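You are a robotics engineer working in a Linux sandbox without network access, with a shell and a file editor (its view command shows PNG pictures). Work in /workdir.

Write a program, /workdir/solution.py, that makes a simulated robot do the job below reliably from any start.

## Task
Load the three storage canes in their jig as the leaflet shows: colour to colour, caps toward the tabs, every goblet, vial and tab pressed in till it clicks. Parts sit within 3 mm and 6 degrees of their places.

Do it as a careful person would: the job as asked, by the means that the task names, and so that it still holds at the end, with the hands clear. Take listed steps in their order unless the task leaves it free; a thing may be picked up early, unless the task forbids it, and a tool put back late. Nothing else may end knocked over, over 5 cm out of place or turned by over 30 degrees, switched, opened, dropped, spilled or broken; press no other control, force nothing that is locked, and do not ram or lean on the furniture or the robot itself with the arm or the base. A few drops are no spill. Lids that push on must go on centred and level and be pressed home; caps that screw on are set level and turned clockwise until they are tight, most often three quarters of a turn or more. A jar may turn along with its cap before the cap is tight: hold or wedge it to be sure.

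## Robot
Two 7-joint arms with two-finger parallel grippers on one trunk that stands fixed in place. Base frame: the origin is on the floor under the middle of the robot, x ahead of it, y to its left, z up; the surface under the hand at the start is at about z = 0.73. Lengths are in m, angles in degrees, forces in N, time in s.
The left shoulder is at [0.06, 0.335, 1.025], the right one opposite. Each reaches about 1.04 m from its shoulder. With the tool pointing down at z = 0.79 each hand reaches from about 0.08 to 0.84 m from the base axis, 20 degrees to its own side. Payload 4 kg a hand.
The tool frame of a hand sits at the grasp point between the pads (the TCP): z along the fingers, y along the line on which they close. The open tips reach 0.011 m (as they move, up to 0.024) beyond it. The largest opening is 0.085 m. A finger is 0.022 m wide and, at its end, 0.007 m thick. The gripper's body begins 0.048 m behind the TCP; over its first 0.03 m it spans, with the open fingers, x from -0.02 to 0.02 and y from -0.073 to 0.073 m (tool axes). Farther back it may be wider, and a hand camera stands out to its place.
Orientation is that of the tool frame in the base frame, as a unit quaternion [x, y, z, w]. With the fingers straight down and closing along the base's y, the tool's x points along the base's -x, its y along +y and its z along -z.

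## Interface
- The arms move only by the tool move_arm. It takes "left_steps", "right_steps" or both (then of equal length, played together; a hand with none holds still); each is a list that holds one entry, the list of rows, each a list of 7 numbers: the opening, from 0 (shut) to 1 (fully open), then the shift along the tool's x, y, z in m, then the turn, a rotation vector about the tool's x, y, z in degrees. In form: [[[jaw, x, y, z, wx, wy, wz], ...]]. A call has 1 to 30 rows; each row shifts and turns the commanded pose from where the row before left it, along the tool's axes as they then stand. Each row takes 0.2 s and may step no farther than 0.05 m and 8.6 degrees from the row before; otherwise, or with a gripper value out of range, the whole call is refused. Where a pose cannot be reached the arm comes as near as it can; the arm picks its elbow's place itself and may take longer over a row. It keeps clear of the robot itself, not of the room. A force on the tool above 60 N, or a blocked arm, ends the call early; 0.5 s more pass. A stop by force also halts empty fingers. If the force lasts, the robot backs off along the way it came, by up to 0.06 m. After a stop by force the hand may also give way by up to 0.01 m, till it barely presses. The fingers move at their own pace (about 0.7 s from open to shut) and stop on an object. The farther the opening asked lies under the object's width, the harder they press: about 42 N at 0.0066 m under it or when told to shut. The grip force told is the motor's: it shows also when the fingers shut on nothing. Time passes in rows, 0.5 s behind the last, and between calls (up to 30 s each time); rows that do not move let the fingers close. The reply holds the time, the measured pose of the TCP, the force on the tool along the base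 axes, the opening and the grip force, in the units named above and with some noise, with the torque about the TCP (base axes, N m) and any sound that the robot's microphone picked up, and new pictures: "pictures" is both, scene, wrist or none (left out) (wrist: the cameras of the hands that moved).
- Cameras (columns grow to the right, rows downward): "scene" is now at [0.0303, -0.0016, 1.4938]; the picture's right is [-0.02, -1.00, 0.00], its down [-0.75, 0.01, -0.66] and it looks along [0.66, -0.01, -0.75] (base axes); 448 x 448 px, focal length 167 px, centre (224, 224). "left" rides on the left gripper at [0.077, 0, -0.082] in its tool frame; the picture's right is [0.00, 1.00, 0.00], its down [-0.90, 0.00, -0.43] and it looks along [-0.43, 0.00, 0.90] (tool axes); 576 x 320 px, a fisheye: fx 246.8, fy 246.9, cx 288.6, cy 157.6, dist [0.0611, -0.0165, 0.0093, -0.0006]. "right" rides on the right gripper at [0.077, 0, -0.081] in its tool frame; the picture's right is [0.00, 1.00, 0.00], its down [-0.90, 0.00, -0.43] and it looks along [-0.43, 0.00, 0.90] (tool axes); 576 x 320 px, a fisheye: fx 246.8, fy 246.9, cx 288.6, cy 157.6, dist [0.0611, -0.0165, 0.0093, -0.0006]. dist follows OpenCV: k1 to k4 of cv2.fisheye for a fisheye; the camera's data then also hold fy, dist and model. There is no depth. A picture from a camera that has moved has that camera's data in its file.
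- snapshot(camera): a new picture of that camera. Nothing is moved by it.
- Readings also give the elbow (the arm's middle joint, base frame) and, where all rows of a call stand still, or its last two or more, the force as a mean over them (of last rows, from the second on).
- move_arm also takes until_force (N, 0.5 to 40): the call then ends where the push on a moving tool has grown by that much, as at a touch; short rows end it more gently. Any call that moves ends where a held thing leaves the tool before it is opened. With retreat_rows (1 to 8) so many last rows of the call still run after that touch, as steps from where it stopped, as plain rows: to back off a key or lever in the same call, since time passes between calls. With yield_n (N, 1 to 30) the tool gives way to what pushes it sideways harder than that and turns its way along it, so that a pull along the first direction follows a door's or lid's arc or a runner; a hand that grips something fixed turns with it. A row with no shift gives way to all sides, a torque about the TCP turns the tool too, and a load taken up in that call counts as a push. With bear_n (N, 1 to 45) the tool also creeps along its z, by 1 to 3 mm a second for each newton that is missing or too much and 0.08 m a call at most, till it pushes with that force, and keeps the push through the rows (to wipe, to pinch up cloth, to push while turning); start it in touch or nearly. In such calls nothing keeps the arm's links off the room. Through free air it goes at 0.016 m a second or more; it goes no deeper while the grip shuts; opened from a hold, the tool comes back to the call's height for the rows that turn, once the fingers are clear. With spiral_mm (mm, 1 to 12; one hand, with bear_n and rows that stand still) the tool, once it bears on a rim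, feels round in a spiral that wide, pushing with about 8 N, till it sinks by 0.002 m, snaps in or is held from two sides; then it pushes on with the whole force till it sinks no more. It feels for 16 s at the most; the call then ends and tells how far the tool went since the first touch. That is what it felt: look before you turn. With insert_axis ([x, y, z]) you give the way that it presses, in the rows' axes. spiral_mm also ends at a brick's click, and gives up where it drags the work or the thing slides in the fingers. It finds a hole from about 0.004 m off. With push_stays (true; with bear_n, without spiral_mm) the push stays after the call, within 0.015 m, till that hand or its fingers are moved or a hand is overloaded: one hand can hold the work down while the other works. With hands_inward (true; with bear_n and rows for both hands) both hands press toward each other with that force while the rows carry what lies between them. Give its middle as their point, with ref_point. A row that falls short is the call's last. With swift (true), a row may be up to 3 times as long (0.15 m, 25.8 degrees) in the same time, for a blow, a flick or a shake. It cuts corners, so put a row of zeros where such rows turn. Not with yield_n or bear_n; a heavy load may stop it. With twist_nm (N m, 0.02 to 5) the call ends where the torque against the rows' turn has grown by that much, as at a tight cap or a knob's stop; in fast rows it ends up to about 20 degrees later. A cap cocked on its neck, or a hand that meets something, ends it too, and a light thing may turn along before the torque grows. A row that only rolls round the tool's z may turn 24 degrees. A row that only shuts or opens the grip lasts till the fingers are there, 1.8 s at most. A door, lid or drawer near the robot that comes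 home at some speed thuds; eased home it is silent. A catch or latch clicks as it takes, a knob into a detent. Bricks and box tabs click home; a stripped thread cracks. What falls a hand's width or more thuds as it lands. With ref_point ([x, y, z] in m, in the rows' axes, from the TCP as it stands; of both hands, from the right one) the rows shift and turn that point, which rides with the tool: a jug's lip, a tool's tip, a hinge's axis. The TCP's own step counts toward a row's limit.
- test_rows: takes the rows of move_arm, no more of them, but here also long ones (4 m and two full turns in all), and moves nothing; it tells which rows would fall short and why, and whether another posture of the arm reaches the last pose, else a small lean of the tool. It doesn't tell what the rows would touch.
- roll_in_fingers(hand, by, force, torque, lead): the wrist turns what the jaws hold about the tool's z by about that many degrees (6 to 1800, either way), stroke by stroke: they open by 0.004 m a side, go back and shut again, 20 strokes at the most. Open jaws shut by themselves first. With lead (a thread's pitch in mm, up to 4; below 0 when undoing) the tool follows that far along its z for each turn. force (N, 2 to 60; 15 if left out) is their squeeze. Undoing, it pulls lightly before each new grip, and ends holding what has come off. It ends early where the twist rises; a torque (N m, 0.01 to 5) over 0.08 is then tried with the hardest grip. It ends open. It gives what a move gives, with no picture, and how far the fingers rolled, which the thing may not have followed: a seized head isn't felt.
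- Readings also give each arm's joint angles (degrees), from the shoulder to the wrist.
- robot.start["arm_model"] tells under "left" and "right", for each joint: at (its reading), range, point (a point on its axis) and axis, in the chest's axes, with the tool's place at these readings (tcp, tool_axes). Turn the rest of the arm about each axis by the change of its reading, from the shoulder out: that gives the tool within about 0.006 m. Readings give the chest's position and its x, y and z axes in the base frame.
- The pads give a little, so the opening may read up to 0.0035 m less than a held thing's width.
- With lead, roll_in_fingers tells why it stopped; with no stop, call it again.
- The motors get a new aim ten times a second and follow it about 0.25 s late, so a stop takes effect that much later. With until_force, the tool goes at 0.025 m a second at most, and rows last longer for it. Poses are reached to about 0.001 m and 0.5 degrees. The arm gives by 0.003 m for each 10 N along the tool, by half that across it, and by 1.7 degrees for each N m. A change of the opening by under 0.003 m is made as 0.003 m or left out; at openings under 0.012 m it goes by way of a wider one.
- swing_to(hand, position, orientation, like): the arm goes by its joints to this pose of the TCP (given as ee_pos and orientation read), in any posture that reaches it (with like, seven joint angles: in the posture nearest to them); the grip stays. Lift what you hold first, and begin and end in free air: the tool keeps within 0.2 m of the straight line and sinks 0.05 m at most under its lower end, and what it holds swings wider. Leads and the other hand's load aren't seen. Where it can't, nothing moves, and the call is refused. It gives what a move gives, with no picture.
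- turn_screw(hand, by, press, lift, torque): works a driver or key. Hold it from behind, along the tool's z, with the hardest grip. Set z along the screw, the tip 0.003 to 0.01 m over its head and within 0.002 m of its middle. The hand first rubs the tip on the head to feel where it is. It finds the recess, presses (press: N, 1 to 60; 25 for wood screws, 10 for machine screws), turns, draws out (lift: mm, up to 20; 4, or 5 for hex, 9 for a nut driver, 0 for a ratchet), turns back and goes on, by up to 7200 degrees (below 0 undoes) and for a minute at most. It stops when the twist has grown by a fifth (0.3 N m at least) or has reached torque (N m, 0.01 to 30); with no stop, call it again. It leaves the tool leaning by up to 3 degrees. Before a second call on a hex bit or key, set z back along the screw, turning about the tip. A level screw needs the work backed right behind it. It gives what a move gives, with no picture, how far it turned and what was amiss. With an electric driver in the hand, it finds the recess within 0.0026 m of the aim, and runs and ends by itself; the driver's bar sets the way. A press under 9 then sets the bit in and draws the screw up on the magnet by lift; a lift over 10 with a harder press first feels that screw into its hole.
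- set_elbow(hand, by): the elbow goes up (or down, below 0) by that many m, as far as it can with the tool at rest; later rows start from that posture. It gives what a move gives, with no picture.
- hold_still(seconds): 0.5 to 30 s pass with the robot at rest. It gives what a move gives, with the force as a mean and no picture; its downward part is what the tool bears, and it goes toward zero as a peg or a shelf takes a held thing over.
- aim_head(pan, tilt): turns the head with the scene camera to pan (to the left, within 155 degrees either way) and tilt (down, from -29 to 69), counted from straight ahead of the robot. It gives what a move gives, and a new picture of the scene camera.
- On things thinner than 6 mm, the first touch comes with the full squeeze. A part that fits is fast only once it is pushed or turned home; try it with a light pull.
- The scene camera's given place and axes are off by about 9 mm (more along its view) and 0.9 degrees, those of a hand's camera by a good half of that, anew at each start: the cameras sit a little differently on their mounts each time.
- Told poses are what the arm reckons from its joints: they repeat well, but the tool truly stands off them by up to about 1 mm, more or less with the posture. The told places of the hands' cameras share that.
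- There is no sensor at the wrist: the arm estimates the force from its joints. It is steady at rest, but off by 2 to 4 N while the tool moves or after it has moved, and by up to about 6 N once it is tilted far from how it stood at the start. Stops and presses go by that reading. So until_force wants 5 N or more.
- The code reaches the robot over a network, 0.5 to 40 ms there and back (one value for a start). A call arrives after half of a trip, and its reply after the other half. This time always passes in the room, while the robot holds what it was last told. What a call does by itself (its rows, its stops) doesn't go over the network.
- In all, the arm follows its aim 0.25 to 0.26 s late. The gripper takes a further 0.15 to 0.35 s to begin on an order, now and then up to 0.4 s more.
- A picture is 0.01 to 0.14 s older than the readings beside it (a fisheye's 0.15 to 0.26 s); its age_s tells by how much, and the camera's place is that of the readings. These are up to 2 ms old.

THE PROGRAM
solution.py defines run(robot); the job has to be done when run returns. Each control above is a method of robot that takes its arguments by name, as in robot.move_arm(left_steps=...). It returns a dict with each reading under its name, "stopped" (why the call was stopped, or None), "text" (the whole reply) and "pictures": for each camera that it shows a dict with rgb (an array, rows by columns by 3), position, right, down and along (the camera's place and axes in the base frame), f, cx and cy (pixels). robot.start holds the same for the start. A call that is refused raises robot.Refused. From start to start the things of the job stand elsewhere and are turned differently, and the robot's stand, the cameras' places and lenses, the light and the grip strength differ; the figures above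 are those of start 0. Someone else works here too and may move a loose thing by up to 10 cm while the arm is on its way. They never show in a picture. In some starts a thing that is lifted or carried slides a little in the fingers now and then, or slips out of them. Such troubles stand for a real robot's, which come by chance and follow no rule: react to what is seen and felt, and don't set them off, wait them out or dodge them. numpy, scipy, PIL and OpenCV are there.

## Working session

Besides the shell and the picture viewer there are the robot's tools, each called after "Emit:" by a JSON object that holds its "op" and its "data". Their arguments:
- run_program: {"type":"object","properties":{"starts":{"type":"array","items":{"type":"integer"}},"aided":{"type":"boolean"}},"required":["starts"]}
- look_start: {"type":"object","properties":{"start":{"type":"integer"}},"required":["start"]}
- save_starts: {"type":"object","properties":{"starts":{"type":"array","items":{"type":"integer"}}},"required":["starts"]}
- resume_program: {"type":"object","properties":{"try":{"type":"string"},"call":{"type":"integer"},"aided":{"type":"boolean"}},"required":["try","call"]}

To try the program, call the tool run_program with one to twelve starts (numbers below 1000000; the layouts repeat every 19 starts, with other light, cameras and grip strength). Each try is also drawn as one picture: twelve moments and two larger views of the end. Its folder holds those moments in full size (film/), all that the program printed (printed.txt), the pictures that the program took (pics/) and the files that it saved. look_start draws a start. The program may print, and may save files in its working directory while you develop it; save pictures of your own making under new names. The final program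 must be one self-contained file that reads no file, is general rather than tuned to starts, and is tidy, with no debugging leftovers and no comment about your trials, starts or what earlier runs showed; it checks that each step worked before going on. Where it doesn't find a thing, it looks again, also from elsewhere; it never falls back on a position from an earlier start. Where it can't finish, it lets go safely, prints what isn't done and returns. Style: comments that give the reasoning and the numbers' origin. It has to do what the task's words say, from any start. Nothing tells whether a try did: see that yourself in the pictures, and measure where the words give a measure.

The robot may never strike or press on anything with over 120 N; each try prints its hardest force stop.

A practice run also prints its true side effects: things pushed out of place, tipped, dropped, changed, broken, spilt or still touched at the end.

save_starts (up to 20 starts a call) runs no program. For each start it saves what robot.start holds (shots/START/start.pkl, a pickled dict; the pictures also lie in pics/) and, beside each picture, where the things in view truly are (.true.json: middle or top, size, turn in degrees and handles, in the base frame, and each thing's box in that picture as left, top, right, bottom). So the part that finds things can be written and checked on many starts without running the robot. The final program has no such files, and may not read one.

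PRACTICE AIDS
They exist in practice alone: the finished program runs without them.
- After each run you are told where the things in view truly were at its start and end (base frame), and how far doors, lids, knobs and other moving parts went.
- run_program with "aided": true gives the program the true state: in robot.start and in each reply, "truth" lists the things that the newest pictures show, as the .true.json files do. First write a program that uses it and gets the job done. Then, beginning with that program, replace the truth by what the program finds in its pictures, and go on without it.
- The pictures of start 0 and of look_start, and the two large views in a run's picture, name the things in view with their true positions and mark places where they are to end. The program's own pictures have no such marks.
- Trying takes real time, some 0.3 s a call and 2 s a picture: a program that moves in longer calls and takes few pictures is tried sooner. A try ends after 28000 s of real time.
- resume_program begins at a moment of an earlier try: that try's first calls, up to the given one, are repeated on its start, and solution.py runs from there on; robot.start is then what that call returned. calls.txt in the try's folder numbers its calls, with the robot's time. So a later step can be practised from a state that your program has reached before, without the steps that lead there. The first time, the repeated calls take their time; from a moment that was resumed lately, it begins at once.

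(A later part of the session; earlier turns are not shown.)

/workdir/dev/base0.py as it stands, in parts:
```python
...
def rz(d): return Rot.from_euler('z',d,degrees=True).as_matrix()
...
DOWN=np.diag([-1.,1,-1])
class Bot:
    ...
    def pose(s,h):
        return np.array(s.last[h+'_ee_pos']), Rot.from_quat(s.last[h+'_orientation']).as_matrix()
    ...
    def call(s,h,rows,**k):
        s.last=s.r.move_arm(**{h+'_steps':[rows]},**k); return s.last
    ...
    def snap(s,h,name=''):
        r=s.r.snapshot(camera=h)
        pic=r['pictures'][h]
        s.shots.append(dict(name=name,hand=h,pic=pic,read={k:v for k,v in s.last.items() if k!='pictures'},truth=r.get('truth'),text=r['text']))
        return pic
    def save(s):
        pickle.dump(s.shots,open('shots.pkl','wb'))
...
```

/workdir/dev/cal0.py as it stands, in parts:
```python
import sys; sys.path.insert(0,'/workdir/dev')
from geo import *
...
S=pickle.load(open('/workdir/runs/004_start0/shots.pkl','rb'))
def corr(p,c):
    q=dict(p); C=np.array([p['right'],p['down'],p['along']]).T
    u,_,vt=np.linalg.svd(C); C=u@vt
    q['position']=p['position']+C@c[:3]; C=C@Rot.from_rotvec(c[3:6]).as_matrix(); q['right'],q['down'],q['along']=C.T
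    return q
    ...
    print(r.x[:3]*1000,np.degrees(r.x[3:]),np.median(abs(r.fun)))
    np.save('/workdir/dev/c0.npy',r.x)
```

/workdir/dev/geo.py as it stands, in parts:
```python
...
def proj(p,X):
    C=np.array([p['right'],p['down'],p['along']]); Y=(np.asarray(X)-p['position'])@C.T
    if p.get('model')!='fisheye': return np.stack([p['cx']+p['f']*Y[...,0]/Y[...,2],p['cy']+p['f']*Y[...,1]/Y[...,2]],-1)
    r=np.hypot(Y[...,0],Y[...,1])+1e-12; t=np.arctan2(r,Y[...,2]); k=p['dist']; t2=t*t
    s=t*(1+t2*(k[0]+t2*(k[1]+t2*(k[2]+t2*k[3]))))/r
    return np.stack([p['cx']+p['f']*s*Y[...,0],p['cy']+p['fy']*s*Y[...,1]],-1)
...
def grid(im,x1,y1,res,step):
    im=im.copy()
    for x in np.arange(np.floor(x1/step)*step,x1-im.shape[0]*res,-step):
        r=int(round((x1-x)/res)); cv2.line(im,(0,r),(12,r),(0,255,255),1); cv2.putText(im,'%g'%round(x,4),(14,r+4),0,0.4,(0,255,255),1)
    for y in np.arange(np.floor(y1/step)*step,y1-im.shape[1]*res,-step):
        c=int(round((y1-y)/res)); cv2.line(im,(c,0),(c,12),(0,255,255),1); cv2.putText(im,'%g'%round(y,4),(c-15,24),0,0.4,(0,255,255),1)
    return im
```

View /workdir/tmp/m.png

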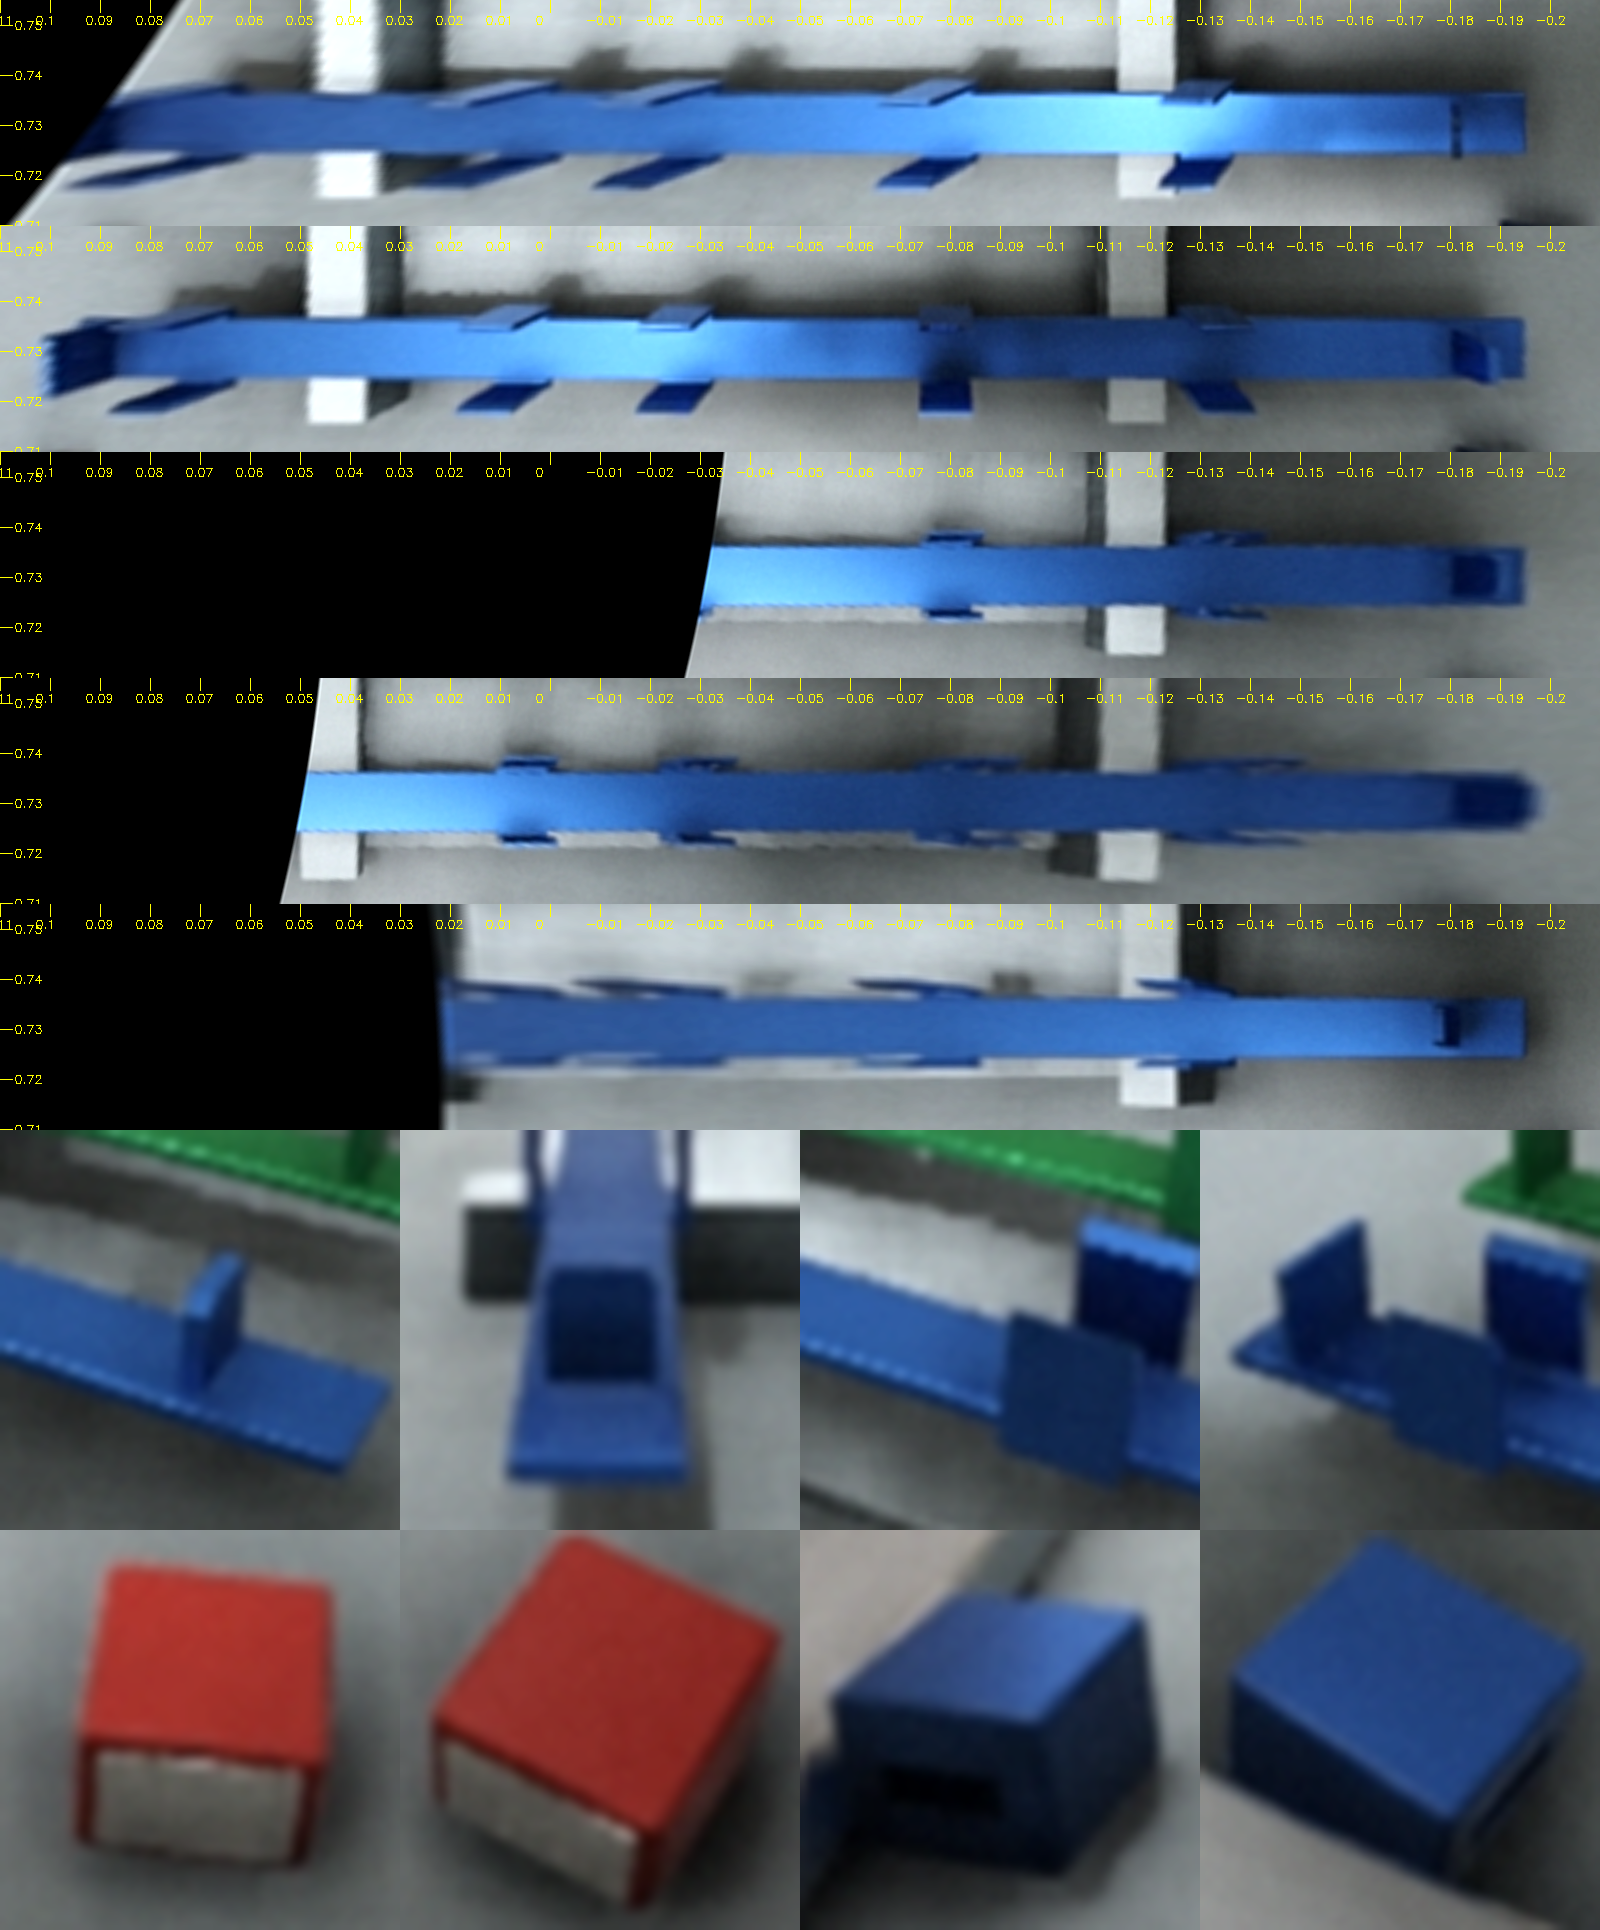

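```bash
cd /workdir; python3 - <<'E'
import sys; sys.path.insert(0,'/workdir/dev')
from cal0 import *
c=np.load('/workdir/dev/c0.npy')
S3=pickle.load(open('runs/003_start0/shots.pkl','rb'))
P=[corr(s['pic'],c) for s in S3]
def plane_img(p,x0,lean,y1=0.17,y0=-0.27,s0=-0.01,s1=0.36,res=0.0005):
    ss=np.arange(s1,s0,-res); ys=np.arange(y1,y0,-res); s,y=np.meshgrid(ss,ys,indexing='ij')
    X=np.stack([x0+s*np.sin(np.radians(lean)),y,0.73+s*np.cos(np.radians(lean))],-1)
    uv=proj(p,X).astype(np.float32); return cv2.remap(p['rgb'],uv[...,0],uv[...,1],cv2.INTER_CUBIC)
from scipy.optimize import minimize
def cost(v):
    I=[cv2.cvtColor(plane_img(P[i],v[0],v[1],0.12,-0.22,0.03,0.3,0.001),cv2.COLOR_RGB2GRAY).astype(np.float32) for i in (0,2,4,5,6,8)]
    I=[cv2.GaussianBlur(a,(0,0),1)-cv2.GaussianBlur(a,(0,0),4) for a in I]
    return -(np.median(I,0)**2).mean()
best=min(((cost((x,l)),x,l) for x in np.arange(0.82,0.87,0.004) for l in np.arange(15,45,2)))
r=minimize(cost,best[1:],method='Nelder-Mead',options=dict(initial_simplex=[best[1:],[best[1]+.002,best[2]],[best[1],best[2]+1]])); print(r.x,r.fun)
a=grid(plane_img(P[0],*r.x)[:,:,::-1],0.36,0.17,0.0005,0.05)
b=np.mean([plane_img(P[i],*r.x,-0.105,-0.235,0.02,0.085,0.0001).astype(float) for i in (9,)],0)
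b=np.clip(b[:,:,::-1]*1.5,0,255).astype(np.uint8)
H=np.zeros((a.shape[0]+b.shape[0],max(a.shape[1],b.shape[1]),3),np.uint8); H[:a.shape[0],:a.shape[1]]=a; H[a.shape[0]:,:b.shape[1]]=b
cv2.imwrite('tmp/m.png',H); np.save('tmp/leaf.npy',b)
# gripper side views on planes through the left tool
def tool_img(i,ax):
    p=corr(S[i]['pic'],c); rd=S[i]['read']; R=Rot.from_quat(rd['left_orientation']).as_matrix(); t=np.array(rd['left_ee_pos'])
    z,u=np.meshgrid(np.arange(-0.19,0.04,0.0004),np.arange(-0.11,0.11,0.0004),indexing='ij')
    X=t+z[...,None]*R[:,2]+u[...,None]*R[:,ax]; uv=proj(p,X).astype(np.float32)
    im=(255*(cv2.remap(p['rgb'],uv[...,0],uv[...,1],cv2.INTER_CUBIC)/255.)**0.5).astype(np.uint8)[:,:,::-1].copy()
    for v in np.arange(-0.18,0.04,0.02): r=int(round((v+0.19)/0.0004)); cv2.line(im,(0,r),(550,r),(0,160,160),1); cv2.putText(im,'%d'%round(v*1000),(0,r-2),0,0.4,(0,255,255))
    for v in np.arange(-0.1,0.11,0.02): r=int(round((v+0.11)/0.0004)); cv2.line(im,(r,0),(r,600),(0,160,160),1); cv2.putText(im,'%d'%round(v*1000),(r,12),0,0.4,(0,255,255))
    return im
cv2.imwrite('tmp/m2.png',np.hstack([tool_img(30,0),tool_img(32,1),tool_img(38,1)]))
E
```

```text
[ 0.8358 29.472 ] -88.59951782226562
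```

View /workdir/tmp/m.png

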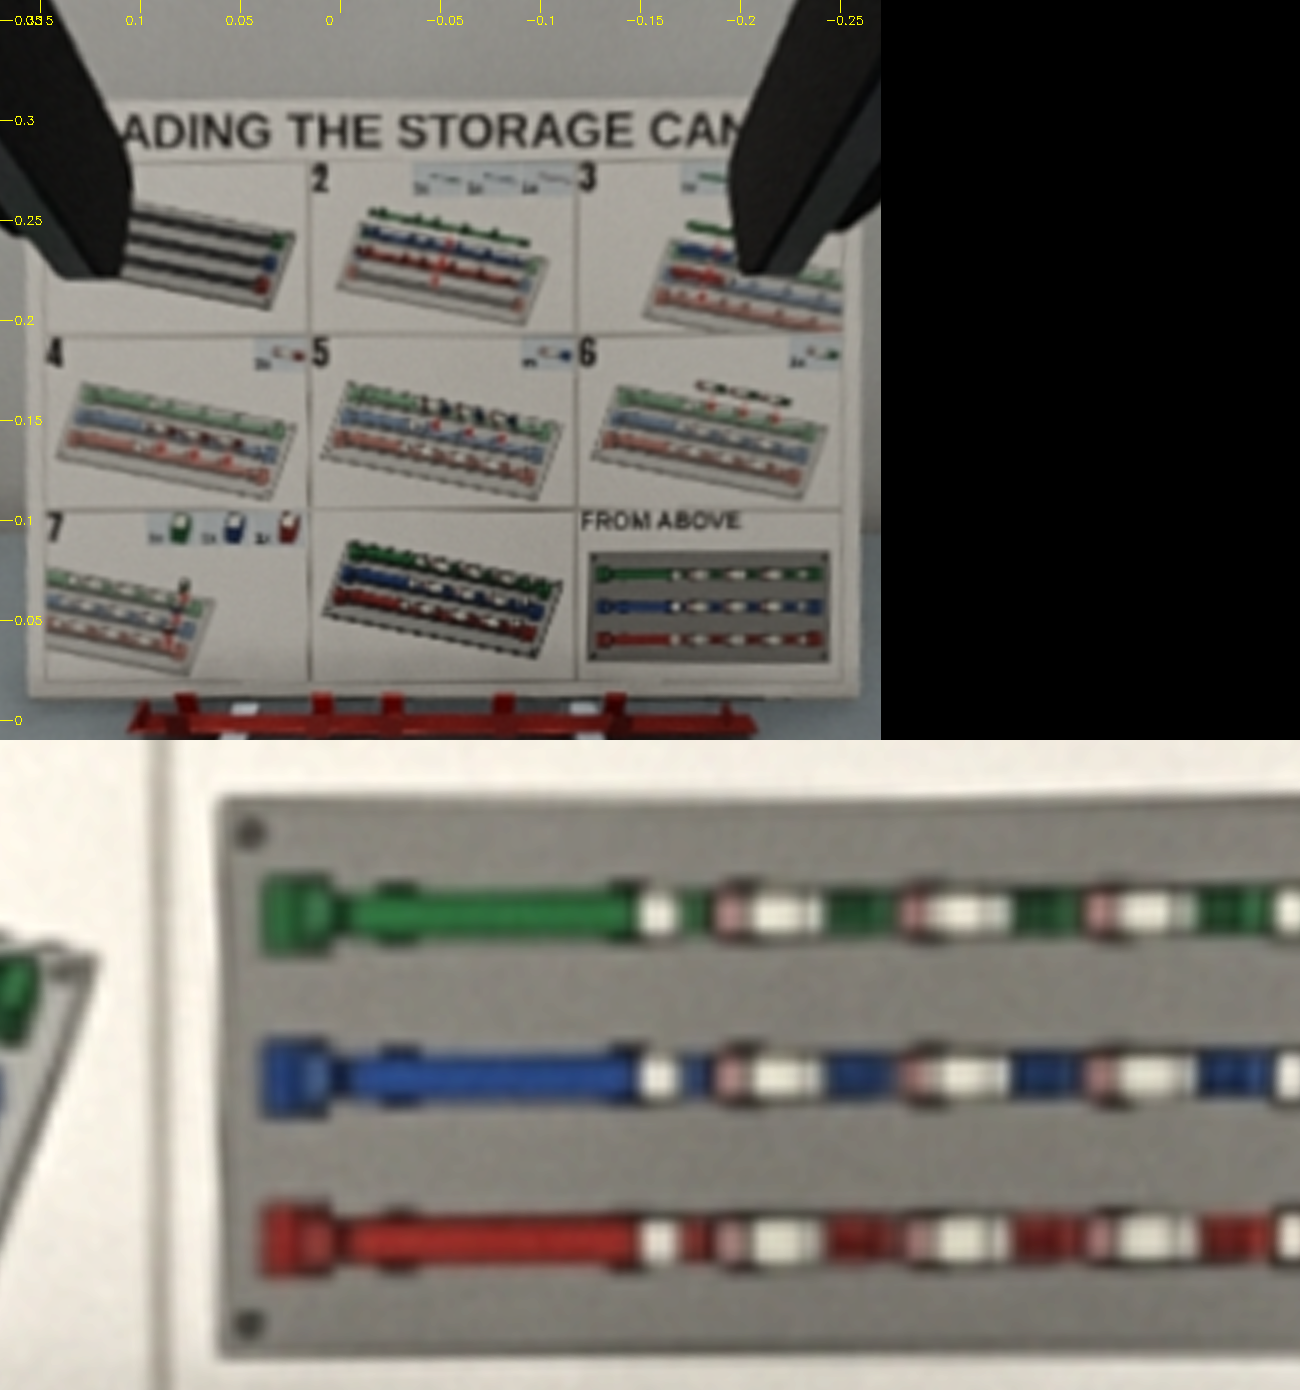

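View /workdir/tmp/m2.png

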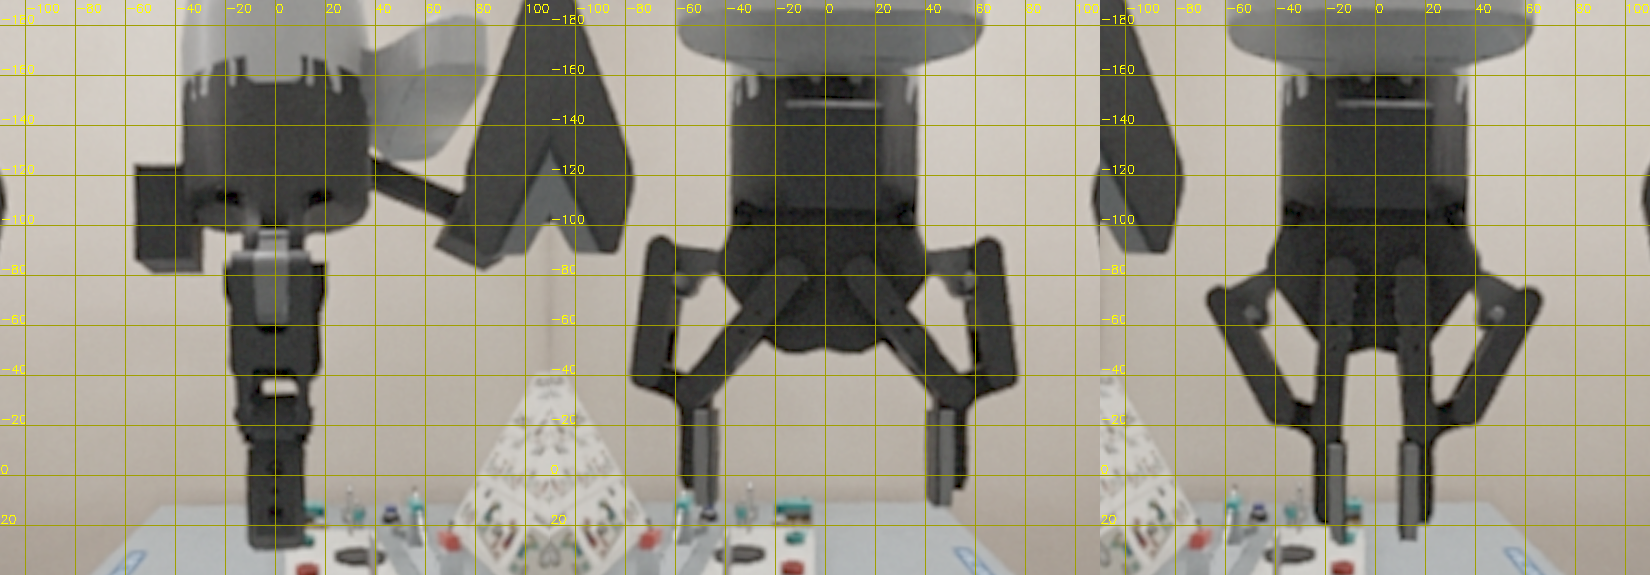

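```bash
cd /workdir/dev; cat > truth.py <<'E'
import json,sys
def truth(s):
    T={}
    for c in ['scene','left','right']:
        for t in json.load(open(f'/workdir/shots/{s}/pics/000_{c}.true.json'))['things']: T[(t['name'],tuple(t['centre']))]=t
    return list(T.values())
if __name__=='__main__':
    for t in truth(int(sys.argv[1])): print(t['name'],t['centre'],t['yaw'],t['tilt'])
E
python3 truth.py 3
cat > base1.py <<'E'
class Bot2(Bot):
    def __init__(s,robot):
        super().__init__(robot); s.aim={h:s.pose(h) for h in('left','right')}
    def extra(s,r):
        return [l for l in r['text'].split('\n') if not l.startswith(('left_','right_','chest','head','clock','left joints','right joints','truth'))]
    def swing(s,h,p,R,sw=0):
        swing(s,h,p,R,sw); s.aim[h]=(np.array(p,float),R)
    def mv(s,h,p,R=None,w=None,step=0.03,turn=8.0,wait=0,tag='',**k):
        if w is not None: s.jaw[h]=w/0.085
        p0,R0=s.aim[h]; p=np.array(p,float); R=R0 if R is None else R
        v=Rot.from_matrix(R0.T@R).as_rotvec(degrees=True)
        n=max(1,int(math.ceil(max(np.linalg.norm(p-p0)/step,np.linalg.norm(v)/turn))))
        rows=[[float(x) for x in [s.jaw[h],*((R0@Rot.from_rotvec(v*i/n,degrees=True).as_matrix()).T@(p-p0)/n),*(v/n)]] for i in range(n)]+[[s.jaw[h],0,0,0,0,0,0]]*wait
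        for i in range(0,len(rows),30):
            r=s.call(h,rows[i:i+30],**k)
            if r['stopped']: break
        q,Q=s.pose(h)
        s.aim[h]=(q,Q) if (r['stopped'] or 'bear_n' in k) else (p,R)
        print(tag,h,'to',p,'err',np.round((q-p)*1000,1),round(np.degrees(Rot.from_matrix(Q.T@R).magnitude()),2),'F',r[h+'_force'],'w',r[h+'_width'],r[h+'_grasp_force'],'t',r['clock'],s.extra(r) or '')
        return r
    def rel(s,h,d,**k): return s.mv(h,s.aim[h][0]+np.array(d),**k)
    def tr(s,h,name):
        s.snap(h,name); T=s.shots[-1]['truth']; T=T['things'] if isinstance(T,dict) else T
        p=s.pose(h)[0]
        c=sorted([t for t in T if name in t['name']],key=lambda t:np.linalg.norm(np.array(t['centre'])-p))
        if c: print('   TRUE',c[0]['name'],c[0]['centre'],c[0]['yaw'],c[0]['tilt'])
        return c[0] if c else None
TIP=0.0243
E
cat > e3.py <<'E'
def run(robot):
    b=Bot2(robot); h='right'
    T=robot.start['truth']; T=T['things'] if isinstance(T,dict) else T
    def get(n): return [t for t in T if t['name']==n]
    b.swing('left',[0.35,0.45,1.05],rz(90)@DOWN)
    R=rz(-90)@DOWN
    b.swing(h,[0.6,-0.1,0.92],R,15)
    J=np.array([0.56,-0.05])
    # blue cane
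    b.mv(h,[0.68,-0.079,0.80],w=0.028,wait=2); b.tr(h,'blue storage')
    b.mv(h,[0.68,-0.079,0.741+TIP],step=0.004,until_force=8)
    b.rel(h,[0,0,0],w=0.011); b.rel(h,[0,0,0],wait=2); b.tr(h,'blue storage')
    b.rel(h,[0,0,0.04],wait=2); b.tr(h,'blue storage')
    b.mv(h,[0.56,-0.079,0.747+TIP+0.02],wait=2); b.tr(h,'blue storage')
    b.mv(h,[0.56,-0.079,0.747+TIP-0.006],step=0.002,until_force=6); b.rel(h,[0,0,0],wait=3); b.tr(h,'blue storage')
    b.rel(h,[0,0,0],w=0.028); b.rel(h,[0,0,0.05],wait=2); b.tr(h,'blue storage')
    def tube(t,s,off,name):
        yaw=t['yaw']; a=np.array([np.cos(np.radians(yaw)),np.sin(np.radians(yaw)),0]); c=np.array(t['centre'])+off*a
        Rg=rz(yaw)@DOWN
        b.swing(h,[c[0],c[1],0.88],Rg,15)
        b.mv(h,[c[0],c[1],0.79],w=0.028,wait=2); b.tr(h,name)
        b.mv(h,[c[0],c[1],c[2]-0.004+TIP],step=0.004,until_force=8)
        b.rel(h,[0,0,0],w=0.006); b.rel(h,[0,0,0],wait=2); b.tr(h,name)
        b.rel(h,[0,0,0.12],wait=2); b.tr(h,name)
        y=-0.05-s-off
        b.swing(h,[0.56,y,0.88],R,15)
        b.mv(h,[0.56,y,0.752+TIP+0.018],wait=2); b.tr(h,name)
        b.mv(h,[0.56,y,0.752+TIP+0.006],step=0.003,wait=3)
        for k in range(12):
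            r=b.rel(h,[0,0,-0.0015],wait=3)
            if r[h+'_force'][2]>35 or 'click' in r['text']: break
        b.tr(h,name)
        b.rel(h,[0,0,0],w=0.028); b.rel(h,[0,0,0.05],wait=2); b.tr(h,name)
        b.rel(h,[0,0,0.06])
    b.rel(h,[0,0,0.05])
    tube(get('blue straw goblet')[0],-0.0855,0,'blue straw')
    tube(get('red practice vial')[0] if 0 else min(get('red practice vial'),key=lambda t:t['centre'][0]),-0.009,0.005,'red practice')
    b.save()
E
cat base0.py base1.py e3.py > ../solution.py
```

```text
red storage cane [0.76, -0.05, 0.748] -90.0 0
blue storage cane [0.68, -0.05, 0.748] -90.0 0
green storage cane [0.72, -0.05, 0.748] -90.0 0
red straw goblet [0.642, -0.412, 0.736] 90.0 0
red practice vial [0.735, 0.249, 0.736] -45.0 11
red practice vial [0.352, 0.095, 0.736] 119.0 0
red practice vial [0.46, 0.028, 0.74] 19.0 12
red cane tab [0.691, -0.245, 0.736] 107.0 90
blue straw goblet [0.406, -0.311, 0.736] 40.0 0
blue practice vial [0.871, 0.233, 0.736] 134.0 0
blue practice vial [0.767, 0.193, 0.736] -90.0 0
blue practice vial [0.564, 0.25, 0.748] -4.0 0
blue cane tab [0.46, -0.405, 0.736] -98.0 90
green straw goblet [0.339, -0.125, 0.736] 137.0 0
green practice vial [0.644, 0.102, 0.736] -90.0 0
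green practice vial [0.427, 0.187, 0.736] 126.0 0
```

Emit:
{"op": "run_program", "data": {"starts": [3], "aided": true}}

```text
start 3: the program ran to its end; ended at 128 s after 79 calls; force stops 0; side effects: none; picture: runs/005_start3/film.png
truly, at the start (base frame, m): red storage cane middle [0.76, -0.05, 0.748], turned -90.0 degrees; blue storage cane middle [0.68, -0.05, 0.748], turned -90.0 degrees; green storage cane middle [0.72, -0.05, 0.748], turned -90.0 degrees; red straw goblet middle [0.642, -0.412, 0.736], turned 90.0 degrees; red practice vial middle [0.735, 0.249, 0.736], turned -45.0 degrees; red practice vial middle [0.352, 0.095, 0.736], turned 119.0 degrees; red practice vial middle [0.46, 0.028, 0.74], turned 19.0 degrees; red cane tab middle [0.691, -0.245, 0.736], turned 107.0 degrees; blue straw goblet middle [0.406, -0.311, 0.736], turned 40.0 degrees; blue practice vial middle [0.871, 0.233, 0.736], turned 134.0 degrees; blue practice vial middle [0.767, 0.193, 0.736], turned -90.0 degrees; blue practice vial middle [0.564, 0.25, 0.748], turned -4.0 degrees; blue cane tab middle [0.46, -0.405, 0.736], turned -98.0 degrees; green straw goblet middle [0.339, -0.125, 0.736], turned 137.0 degrees; green practice vial middle [0.644, 0.102, 0.736], turned -90.0 degrees; green practice vial middle [0.427, 0.187, 0.736], turned 126.0 degrees
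truly, at the end (base frame, m): red storage cane middle [0.76, -0.05, 0.748], turned -90.0 degrees; blue storage cane middle [0.679, -0.053, 0.748], turned -91.0 degrees; green storage cane middle [0.72, -0.05, 0.748], turned -90.0 degrees; red straw goblet middle [0.642, -0.412, 0.736], turned 90.0 degrees; red practice vial middle [0.735, 0.249, 0.736], turned -45.0 degrees; red practice vial middle [0.351, -0.007, 0.736], turned 119.0 degrees; red practice vial middle [0.46, 0.028, 0.74], turned 19.0 degrees; red cane tab middle [0.691, -0.245, 0.736], turned 107.0 degrees; blue straw goblet middle [0.561, 0.036, 0.754], turned -90.0 degrees; blue practice vial middle [0.871, 0.233, 0.736], turned 134.0 degrees; blue practice vial middle [0.767, 0.193, 0.736], turned -90.0 degrees; blue practice vial middle [0.564, 0.25, 0.748], turned -4.0 degrees; blue cane tab middle [0.46, -0.405, 0.736], turned -98.0 degrees; green straw goblet middle [0.339, -0.125, 0.736], turned 137.0 degrees; green practice vial middle [0.644, 0.102, 0.736], turned -90.0 degrees; green practice vial middle [0.427, 0.187, 0.736], turned 126.0 degrees
 t 90.3 
 right to [0.3496 0.0994 0.7563] err [-0.2  0.1  0.4] 0.14 F [0.5, 0.5, 1.9] w 0.0068 0.1 t 91.4 
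 right to [0.3496 0.0994 0.7563] err [-0.2  0.1  0.4] 0.14 F [0.4, 0.6, 1.8] w 0.0068 0.0 t 92.5 
   TRUE red practice vial [0.351, -0.007, 0.736] 119.0 107
 right to [0.3496 0.0994 0.8763] err [ 0.  -0.1  0.9] 0.14 F [-0.7, 0.0, 0.6] w 0.0068 0.0 t 94.3 
   TRUE red practice vial [0.351, -0.007, 0.736] 119.0 107
swing right [0.56, -0.046, 0.88] [ 40.  46.  20.  71. -16.  66.  71.] -> [38.4, 44.4, 17.2, 72.7, -13.1, 64.8, 69.7] [0.5596, -0.0464, 0.8798] [0.2952, -0.151, 1.324] None 103.8
 right to [ 0.56   -0.046   0.7943] err [-0.1 -0.1 -0.4] 0.11 F [-1.1, 0.2, -0.3] w 0.0068 0.0 t 105.3 
   TRUE red practice vial [0.46, 0.028, 0.74] 19.0 12
 right to [ 0.56   -0.046   0.7823] err [-0.3  0.3  0.1] 0.11 F [-0.5, 0.2, 0.1] w 0.0068 0.0 t 107.4 
 right to [ 0.56   -0.046   0.7808] err [-0.2  0.2  0.1] 0.11 F [0.0, 0.0, 0.2] w 0.0068 0.0 t 108.8 
 right to [ 0.56   -0.046   0.7793] err [ 0.   0.2 -0.4] 0.11 F [-0.2, -0.3, 0.6] w 0.0068 0.1 t 110.1 
 right to [ 0.56   -0.046   0.7778] err [-0.1  0.2  0.1] 0.11 F [0.0, -0.7, 0.5] w 0.0068 0.0 t 111.4 
 right to [ 0.56   -0.046   0.7763] err [-0.1  0.1 -0.3] 0.11 F [-0.5, -0.2, 0.0] w 0.0068 0.1 t 112.8 
 right to [ 0.56   -0.046   0.7748] err [-0.1  0.4  0.1] 0.11 F [-0.2, 0.1, -0.1] w 0.0068 0.1 t 114.1 
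 right to [ 0.56   -0.046   0.7733] err [ 0.   0.4 -0.3] 0.11 F [-0.1, 0.1, -0.2] w 0.0068 0.1 t 115.4 
 right to [ 0.56   -0.046   0.7718] err [0.1 0.4 0.4] 0.16 F [-0.2, 0.1, 0.1] w 0.0068 0.1 t 116.7 
 right to [ 0.56   -0.046   0.7703] err [0.2 0.4 1.9] 0.16 F [-1.3, -0.8, 3.2] w 0.0068 0.2 t 118.1 
 right to [ 0.56   -0.046   0.7688] err [0.3 0.4 3.4] 0.16 F [-2.0, -0.9, 4.8] w 0.0068 0.1 t 119.4 
 right to [ 0.56   -0.046   0.7673] err [0.4 0.4 4.9] 0.0 F [-3.1, -1.6, 8.2] w 0.0072 1.1 t 120.7 
 right to [ 0.56   -0.046   0.7658] err [0.5 0.4 6.4] 0.0 F [-3.7, -1.9, 9.8] w 0.0072 1.3 t 122.1 
 right to [ 0.56   -0.046   0.7643] err [0.6 0.4 7.8] 0.0 F [-4.7, -2.7, 13.0] w 0.0072 1.4 t 123.4 
   TRUE red practice vial [0.46, 0.028, 0.74] 19.0 12
 right to [ 0.56   -0.046   0.7643] err [0.4 0.1 7.8] 0.11 F [-0.1, -0.2, -0.3] w 0.0276 0.0 t 125.0 
 right to [ 0.56   -0.046   0.8143] err [ 0.1 -0.2  0.4] 0.11 F [-0.9, 0.3, 0.1] w 0.0276 0.0 t 126.3 
   TRUE red practice vial [0.46, 0.028, 0.74] 19.0 12
 right to [ 0.56   -0.046   0.8743] err [0.3 0.  0.1] 0.11 F [-0.7, -0.9, -0.4] w 0.0276 0.0 t 127.5
```

```bash
cd /workdir; cut -c1-260 runs/005_start3/printed.txt | sed 's/right to//'
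```

```text
swing left [0.35, 0.45, 1.05] [-22.   1.   0. 105.   0.  74. 112.] -> [-25.7, 1.7, -3.1, 104.2, 0.1, 74.2, 112.7] [0.3494, 0.4502, 1.0493] [0.0691, 0.3401, 1.445] None 2.7
swing right [0.6, -0.1, 0.92] [ 33.  45.  20.  65. -15.  73.  76.] -> [32.7, 44.2, 20.3, 65.7, -14.8, 72.7, 76.9] [0.5999, -0.1, 0.9193] [0.3109, -0.176, 1.3249] None 7.0
  [ 0.68  -0.079  0.8  ] err [-0.3  0.2  0. ] 0.23 F [-0.1, 0.1, 0.2] w 0.0276 0.1 t 8.9 
   TRUE blue storage cane [0.68, -0.05, 0.748] -90.0 0
  [ 0.68   -0.079   0.7653] err [0.1 0.1 0. ] 0.23 F [-0.9, -0.1, 0.5] w 0.0276 0.1 t 11.2 
  [ 0.68   -0.079   0.7653] err [ 0.1  0.  -0.1] 0.23 F [-0.9, 0.0, 0.5] w 0.016 21.1 t 12.4 
  [ 0.68   -0.079   0.7653] err [ 0.1  0.1 -0.1] 0.23 F [-1.0, 0.1, 0.7] w 0.016 20.2 t 13.5 
   TRUE blue storage cane [0.68, -0.05, 0.748] -90.0 0
  [ 0.68   -0.079   0.8053] err [ 0.1 -0.2 -0.2] 0.23 F [-0.4, 0.8, 0.1] w 0.0088 0.0 t 14.7 ['stopped in row 4 (right hand): the held thing left the tool; the commanded pose is now the measured one']
   TRUE blue storage cane [0.679, -0.053, 0.748] -91.0 0
  [ 0.56   -0.079   0.7913] err [0.4 0.4 0.7] 0.0 F [-0.4, 1.2, 1.0] w 0.0112 0.1 t 16.6 
   TRUE blue storage cane [0.679, -0.053, 0.748] -91.0 0
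  [ 0.56   -0.079   0.7653] err [ 0.7 -0.5  7. ] 0.0 F [-0.4, 1.0, 1.0] w 0.0116 0.4 t 20.0 ["stopped in row 14 (right hand): the force on the tool changed by as much as was asked; the commanded pose now lies on the row's line, as far along as the tool
  [ 0.5607 -0.0795  0.7723] err [0.2 0.2 0. ] 0.0 F [0.2, 1.7, 0.4] w 0.0112 0.1 t 21.3 
   TRUE blue storage cane [0.679, -0.053, 0.748] -91.0 0
  [ 0.5607 -0.0795  0.7723] err [-0.4  1.  -0.2] 0.0 F [-0.2, 1.3, 0.7] w 0.0284 0.2 t 22.5 
  [ 0.5607 -0.0795  0.8223] err [-0.6  0.6  0.1] 0.0 F [0.8, 0.7, -0.1] w 0.0284 0.0 t 23.8 
   TRUE blue storage cane [0.679, -0.053, 0.748] -91.0 0
  [ 0.5607 -0.0795  0.8723] err [-0.6  0.7 -0.6] 0.0 F [-0.2, 0.0, -0.9] w 0.0284 0.0 t 24.8 
swing right [np.float64(0.406), np.float64(-0.311), 0.88] [  33.   22.   38.  119.  -19.   44. -123.] -> [33.3, 21.3, 39.2, 120.2, -19.1, 44.4, -122.1] [0.4064, -0.3113, 0.8803] [0.195, -0.2501, 1.4151] None 35.4
  [ 0.406 -0.311  0.79 ] err [-0.1 -0.1  0.1] 0.29 F [-0.3, 1.3, 0.0] w 0.0284 0.0 t 36.9 
   TRUE blue straw goblet [0.406, -0.311, 0.736] 40.0 0
  [ 0.406  -0.311   0.7563] err [-0.2  0.4  0.2] 0.35 F [-0.3, 0.8, 0.9] w 0.0284 0.1 t 39.3 
  [ 0.406  -0.311   0.7563] err [-0.1  0.4  0.3] 0.35 F [-0.3, 0.8, 0.7] w 0.0124 26.0 t 40.6 
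  [ 0.406  -0.311   0.7563] err [-0.1  0.4  0.3] 0.35 F [-0.4, 0.7, 0.7] w 0.0124 26.1 t 41.7 
   TRUE blue straw goblet [0.406, -0.311, 0.736] 40.0 0
  [ 0.406  -0.311   0.8763] err [-0.5 -0.1  0.4] 0.18 F [-0.7, -0.4, -0.6] w 0.0124 25.9 t 43.5 
   TRUE blue straw goblet [0.405, -0.311, 0.856] 40.0 0
swing right [0.56, 0.035500000000000004, 0.88] [ 44.  52.  19.  58. -15.  72.  62.] -> [43.1, 50.4, 15.9, 60.1, -12.8, 71.0, 61.3] [0.56, 0.0352, 0.8793] [0.3012, -0.112, 1.2919] None 53.4
  [0.56   0.0355 0.7943] err [ 0.1 -0.   0. ] 0.23 F [-0.4, 0.6, 0.1] w 0.0124 25.6 t 55.0 
   TRUE blue straw goblet [0.56, 0.035, 0.774] -90.0 0
  [0.56   0.0355 0.7823] err [-0.2  0.4 -0.3] 0.23 F [0.0, 0.4, 0.6] w 0.0124 26.0 t 57.1 
  [0.56   0.0355 0.7808] err [-0.2  0.2  0.1] 0.23 F [0.1, 0.4, 0.8] w 0.0124 25.5 t 58.5 
  [0.56   0.0355 0.7793] err [-0.2  0.3 -0.3] 0.23 F [-0.2, 0.4, 0.4] w 0.0124 25.5 t 59.8 
  [0.56   0.0355 0.7778] err [-0.3  0.4  0.3] 0.23 F [-0.5, 0.4, 0.3] w 0.0124 25.7 t 61.1 
  [0.56   0.0355 0.7763] err [-0.1  0.3 -0.1] 0.23 F [-0.5, 0.7, 0.1] w 0.0124 26.0 t 62.5 
  [0.56   0.0355 0.7748] err [-0.1  0.4  0.4] 0.23 F [-0.9, 0.9, 0.1] w 0.0124 25.8 t 63.8 
  [0.56   0.0355 0.7733] err [0.3 0.6 1.3] 0.23 F [-1.5, 0.1, 4.2] w 0.0124 25.9 t 65.1 
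  [0.56   0.0355 0.7718] err [0.  0.4 2.8] 0.23 F [-2.3, -0.3, 5.9] w 0.0124 26.0 t 66.6 
  [0.56   0.0355 0.7703] err [0.6 0.7 4.2] 0.36 F [-2.2, 0.3, 7.6] w 0.0124 25.8 t 68.0 
  [0.56   0.0355 0.7688] err [0.6 0.7 5.7] 0.44 F [-1.6, 0.5, 9.9] w 0.0124 25.9 t 69.3 
  [0.56   0.0355 0.7673] err [0.7 0.7 7.2] 0.44 F [-2.8, 0.3, 11.7] w 0.0124 25.7 t 70.6 
  [0.56   0.0355 0.7658] err [0.8 0.8 8.7] 0.44 F [-3.7, -0.9, 14.3] w 0.0124 26.1 t 72.0 
  [0.56   0.0355 0.7643] err [ 1.   0.8 10.2] 0.5 F [-4.1, -1.1, 15.6] w 0.0124 25.7 t 73.3 
   TRUE blue straw goblet [0.562, 0.036, 0.754] -90.0 0
  [0.56   0.0355 0.7643] err [ 0.7  0.5 10. ] 0.44 F [-1.3, 1.1, 0.5] w 0.0284 0.1 t 74.9 
  [0.56   0.0355 0.8143] err [ 0.3 -0.4  0.4] 0.2 F [-1.1, 1.8, -0.7] w 0.0284 0.0 t 76.2 
   TRUE blue straw goblet [0.561, 0.036, 0.754] -90.0 0
  [0.56   0.0355 0.8743] err [ 0.1 -0.1  0.5] 0.2 F [-1.0, 1.4, -0.4] w 0.0284 0.1 t 77.4 
swing right [np.float64(0.3495759518987683), np.float64(0.09937309853569698), 0.88] [  70.   39.   23.   85.  -17.   59. -104.] -> [69.4, 38.2, 22.8, 86.4, -16.4, 58.7, -103.4] [0.3501, 0.0996, 0.88] [0.1568, -0.0872, 1.3539] None 86.4
  [0.3496 0.0994 0.79  ] err [ 0.2 -0.5 -0.1] 0.14 F [0.2, 0.2, -0.2] w 0.0284 0.0 t 87.9 
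   TRUE red practice vial [0.353, 0.008, 0.736] 119.0 168
  [0.3496 0.0994 0.7563] err [-0.2  0.1  0.4] 0.14 F [0.5, 0.5, 1.7] w 0.0284 0.0 t 90.3 
  [0.3496 0.0994 0.7563] err [-0.2  0.1  0.4] 0.14 F [0.5, 0.5, 1.9] w 0.0068 0.1 t 91.4 
  [0.3496 0.0994 0.7563] err [-0.2  0.1  0.4] 0.14 F [0.4, 0.6, 1.8] w 0.0068 0.0 t 92.5 
   TRUE red practice vial [0.351, -0.007, 0.736] 119.0 107
  [0.3496 0.0994 0.8763] err [ 0.  -0.1  0.9] 0.14 F [-0.7, 0.0, 0.6] w 0.0068 0.0 t 94.3 
   TRUE red practice vial [0.351, -0.007, 0.736] 119.0 107
swing right [0.56, -0.046, 0.88] [ 40.  46.  20.  71. -16.  66.  71.] -> [38.4, 44.4, 17.2, 72.7, -13.1, 64.8, 69.7] [0.5596, -0.0464, 0.8798] [0.2952, -0.151, 1.324] None 103.8
  [ 0.56   -0.046   0.7943] err [-0.1 -0.1 -0.4] 0.11 F [-1.1, 0.2, -0.3] w 0.0068 0.0 t 105.3 
   TRUE red practice vial [0.46, 0.028, 0.74] 19.0 12
  [ 0.56   -0.046   0.7823] err [-0.3  0.3  0.1] 0.11 F [-0.5, 0.2, 0.1] w 0.0068 0.0 t 107.4 
  [ 0.56   -0.046   0.7808] err [-0.2  0.2  0.1] 0.11 F [0.0, 0.0, 0.2] w 0.0068 0.0 t 108.8 
  [ 0.56   -0.046   0.7793] err [ 0.   0.2 -0.4] 0.11 F [-0.2, -0.3, 0.6] w 0.0068 0.1 t 110.1 
  [ 0.56   -0.046   0.7778] err [-0.1  0.2  0.1] 0.11 F [0.0, -0.7, 0.5] w 0.0068 0.0 t 111.4 
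  [ 0.56   -0.046   0.7763] err [-0.1  0.1 -0.3] 0.11 F [-0.5, -0.2, 0.0] w 0.0068 0.1 t 112.8 
  [ 0.56   -0.046   0.7748] err [-0.1  0.4  0.1] 0.11 F [-0.2, 0.1, -0.1] w 0.0068 0.1 t 114.1 
  [ 0.56   -0.046   0.7733] err [ 0.   0.4 -0.3] 0.11 F [-0.1, 0.1, -0.2] w 0.0068 0.1 t 115.4 
  [ 0.56   -0.046   0.7718] err [0.1 0.4 0.4] 0.16 F [-0.2, 0.1, 0.1] w 0.0068 0.1 t 116.7 
  [ 0.56   -0.046   0.7703] err [0.2 0.4 1.9] 0.16 F [-1.3, -0.8, 3.2] w 0.0068 0.2 t 118.1 
  [ 0.56   -0.046   0.7688] err [0.3 0.4 3.4] 0.16 F [-2.0, -0.9, 4.8] w 0.0068 0.1 t 119.4 
  [ 0.56   -0.046   0.7673] err [0.4 0.4 4.9] 0.0 F [-3.1, -1.6, 8.2] w 0.0072 1.1 t 120.7 
  [ 0.56   -0.046   0.7658] err [0.5 0.4 6.4] 0.0 F [-3.7, -1.9, 9.8] w 0.0072 1.3 t 122.1 
  [ 0.56   -0.046   0.7643] err [0.6 0.4 7.8] 0.0 F [-4.7, -2.7, 13.0] w 0.0072 1.4 t 123.4 
   TRUE red practice vial [0.46, 0.028, 0.74] 19.0 12
  [ 0.56   -0.046   0.7643] err [0.4 0.1 7.8] 0.11 F [-0.1, -0.2, -0.3] w 0.0276 0.0 t 125.0 
  [ 0.56   -0.046   0.8143] err [ 0.1 -0.2  0.4] 0.11 F [-0.9, 0.3, 0.1] w 0.0276 0.0 t 126.3 
   TRUE red practice vial [0.46, 0.028, 0.74] 19.0 12
  [ 0.56   -0.046   0.8743] err [0.3 0.  0.1] 0.11 F [-0.7, -0.9, -0.4] w 0.0276 0.0 t 127.5 
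```

```bash
cd /workdir/dev; sed -n '/^def proj/,/^def ray/p' geo.py | head -n -1 >> base1.py
python3 - <<'E'
s=open('base1.py').read()
s=s.replace("s.aim[h]=(q,Q) if (r['stopped'] or 'bear_n' in k) else (p,R)","""s.aim[h]=(q,Q) if (r['stopped'] or 'bear_n' in k) else (p,R)
        if r['stopped'] and "row's line" in r['stopped']:
            d=(p-p0)/np.linalg.norm(p-p0); s.aim[h]=(p0+d*(d@(q-p0)),R)""")
s=s.replace("s.extra(r) or '')","[l[:150] for l in s.extra(r)] or '')")
s+='''
import builtins
LOG=open('log.txt','w')
def print(*a,**k): builtins.print(*a,**k,file=LOG,flush=True)
'''
open('base1.py','w').write(s)
E
cat > e4.py <<'E'
def run(robot):
    b=Bot2(robot); h='right'
    T=robot.start['truth']; T=T['things'] if isinstance(T,dict) else T
    def get(n): return [t for t in T if t['name']==n]
    b.swing('left',[0.35,0.45,1.05],rz(90)@DOWN)
    R=rz(-90)@DOWN
    b.swing(h,[0.6,-0.1,0.92],R,15)
    def ax(t): return np.array([np.cos(np.radians(t['yaw'])),np.sin(np.radians(t['yaw'])),0])
    for k in range(3):
        b.mv(h,[0.68,-0.079,0.80],w=0.028,wait=2); t=b.tr(h,'blue storage')
        c=np.array(t['centre'])+0.029*ax(t)
        b.mv(h,[c[0],c[1],0.79],rz(t['yaw'])@DOWN)
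        b.mv(h,[c[0],c[1],0.741+TIP],step=0.004,until_force=8)
        b.rel(h,[0,0,0],w=0.0); b.rel(h,[0,0,0],wait=2); b.tr(h,'blue storage')
        r=b.rel(h,[0,0,0.04],wait=2); b.tr(h,'blue storage')
        if r[h+'_width']>0.012: break
    b.mv(h,[0.56,-0.079,0.747+TIP+0.02],R,wait=2); b.tr(h,'blue storage')
    b.mv(h,[0.56,-0.079,0.747+TIP-0.01],step=0.002,until_force=6); b.rel(h,[0,0,0],wait=3); b.tr(h,'blue storage')
    b.rel(h,[0,0,0],w=0.028); b.rel(h,[0,0,0.05],wait=2); b.tr(h,'blue storage')
    def push(n=40,lim=45):
        for k in range(n):
            r=b.rel(h,[0,0,-0.002],wait=2)
            if r[h+'_force'][2]>lim or 'click' in r['text']: break
        return 'click' in r['text']
    def tube(t,s,off,name):
        c=np.array(t['centre'])
        b.swing(h,[c[0],c[1],0.88],rz(t['yaw'])@DOWN,15); b.last=robot.hold_still(seconds=3); t=b.tr(h,name)
        c=np.array(t['centre'])+off*ax(t)
        b.mv(h,[c[0],c[1],0.79],rz(t['yaw'])@DOWN,w=0.028,wait=2); t=b.tr(h,name)
        c=np.array(t['centre'])+off*ax(t)
        b.mv(h,[c[0],c[1],0.78])
        b.mv(h,[c[0],c[1],c[2]-0.004+TIP],step=0.004,until_force=8)
        b.rel(h,[0,0,0],w=0.0); b.rel(h,[0,0,0],wait=2); b.tr(h,name)
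        b.rel(h,[0,0,0.12],wait=2); b.tr(h,name)
        y=-0.05-s-off
        b.swing(h,[0.56,y,0.88],R,15)
        b.mv(h,[0.56,y,0.752+TIP+0.018],wait=2); b.tr(h,name)
        b.mv(h,[0.56,y,0.752+TIP+0.009],step=0.003,wait=3)
        push()
        b.tr(h,name)
        b.mv(h,b.pose(h)[0]*[0,0,1]+[0.56,y,0]); b.rel(h,[0,0,0],w=0.028); b.rel(h,[0,0,0.05],wait=2); b.tr(h,name)
        b.rel(h,[0,0,0.06])
    b.rel(h,[0,0,0.05])
    tube(get('blue straw goblet')[0],-0.0855,0,'blue straw')
    tube(min(get('blue practice vial'),key=lambda t:t['centre'][0]) if 0 else min(get('red practice vial'),key=lambda t:t['centre'][0]),-0.009,0.005,'red practice')
    b.save()
E
cat base0.py base1.py e4.py > ../solution.py
```

```text
(no output)
```

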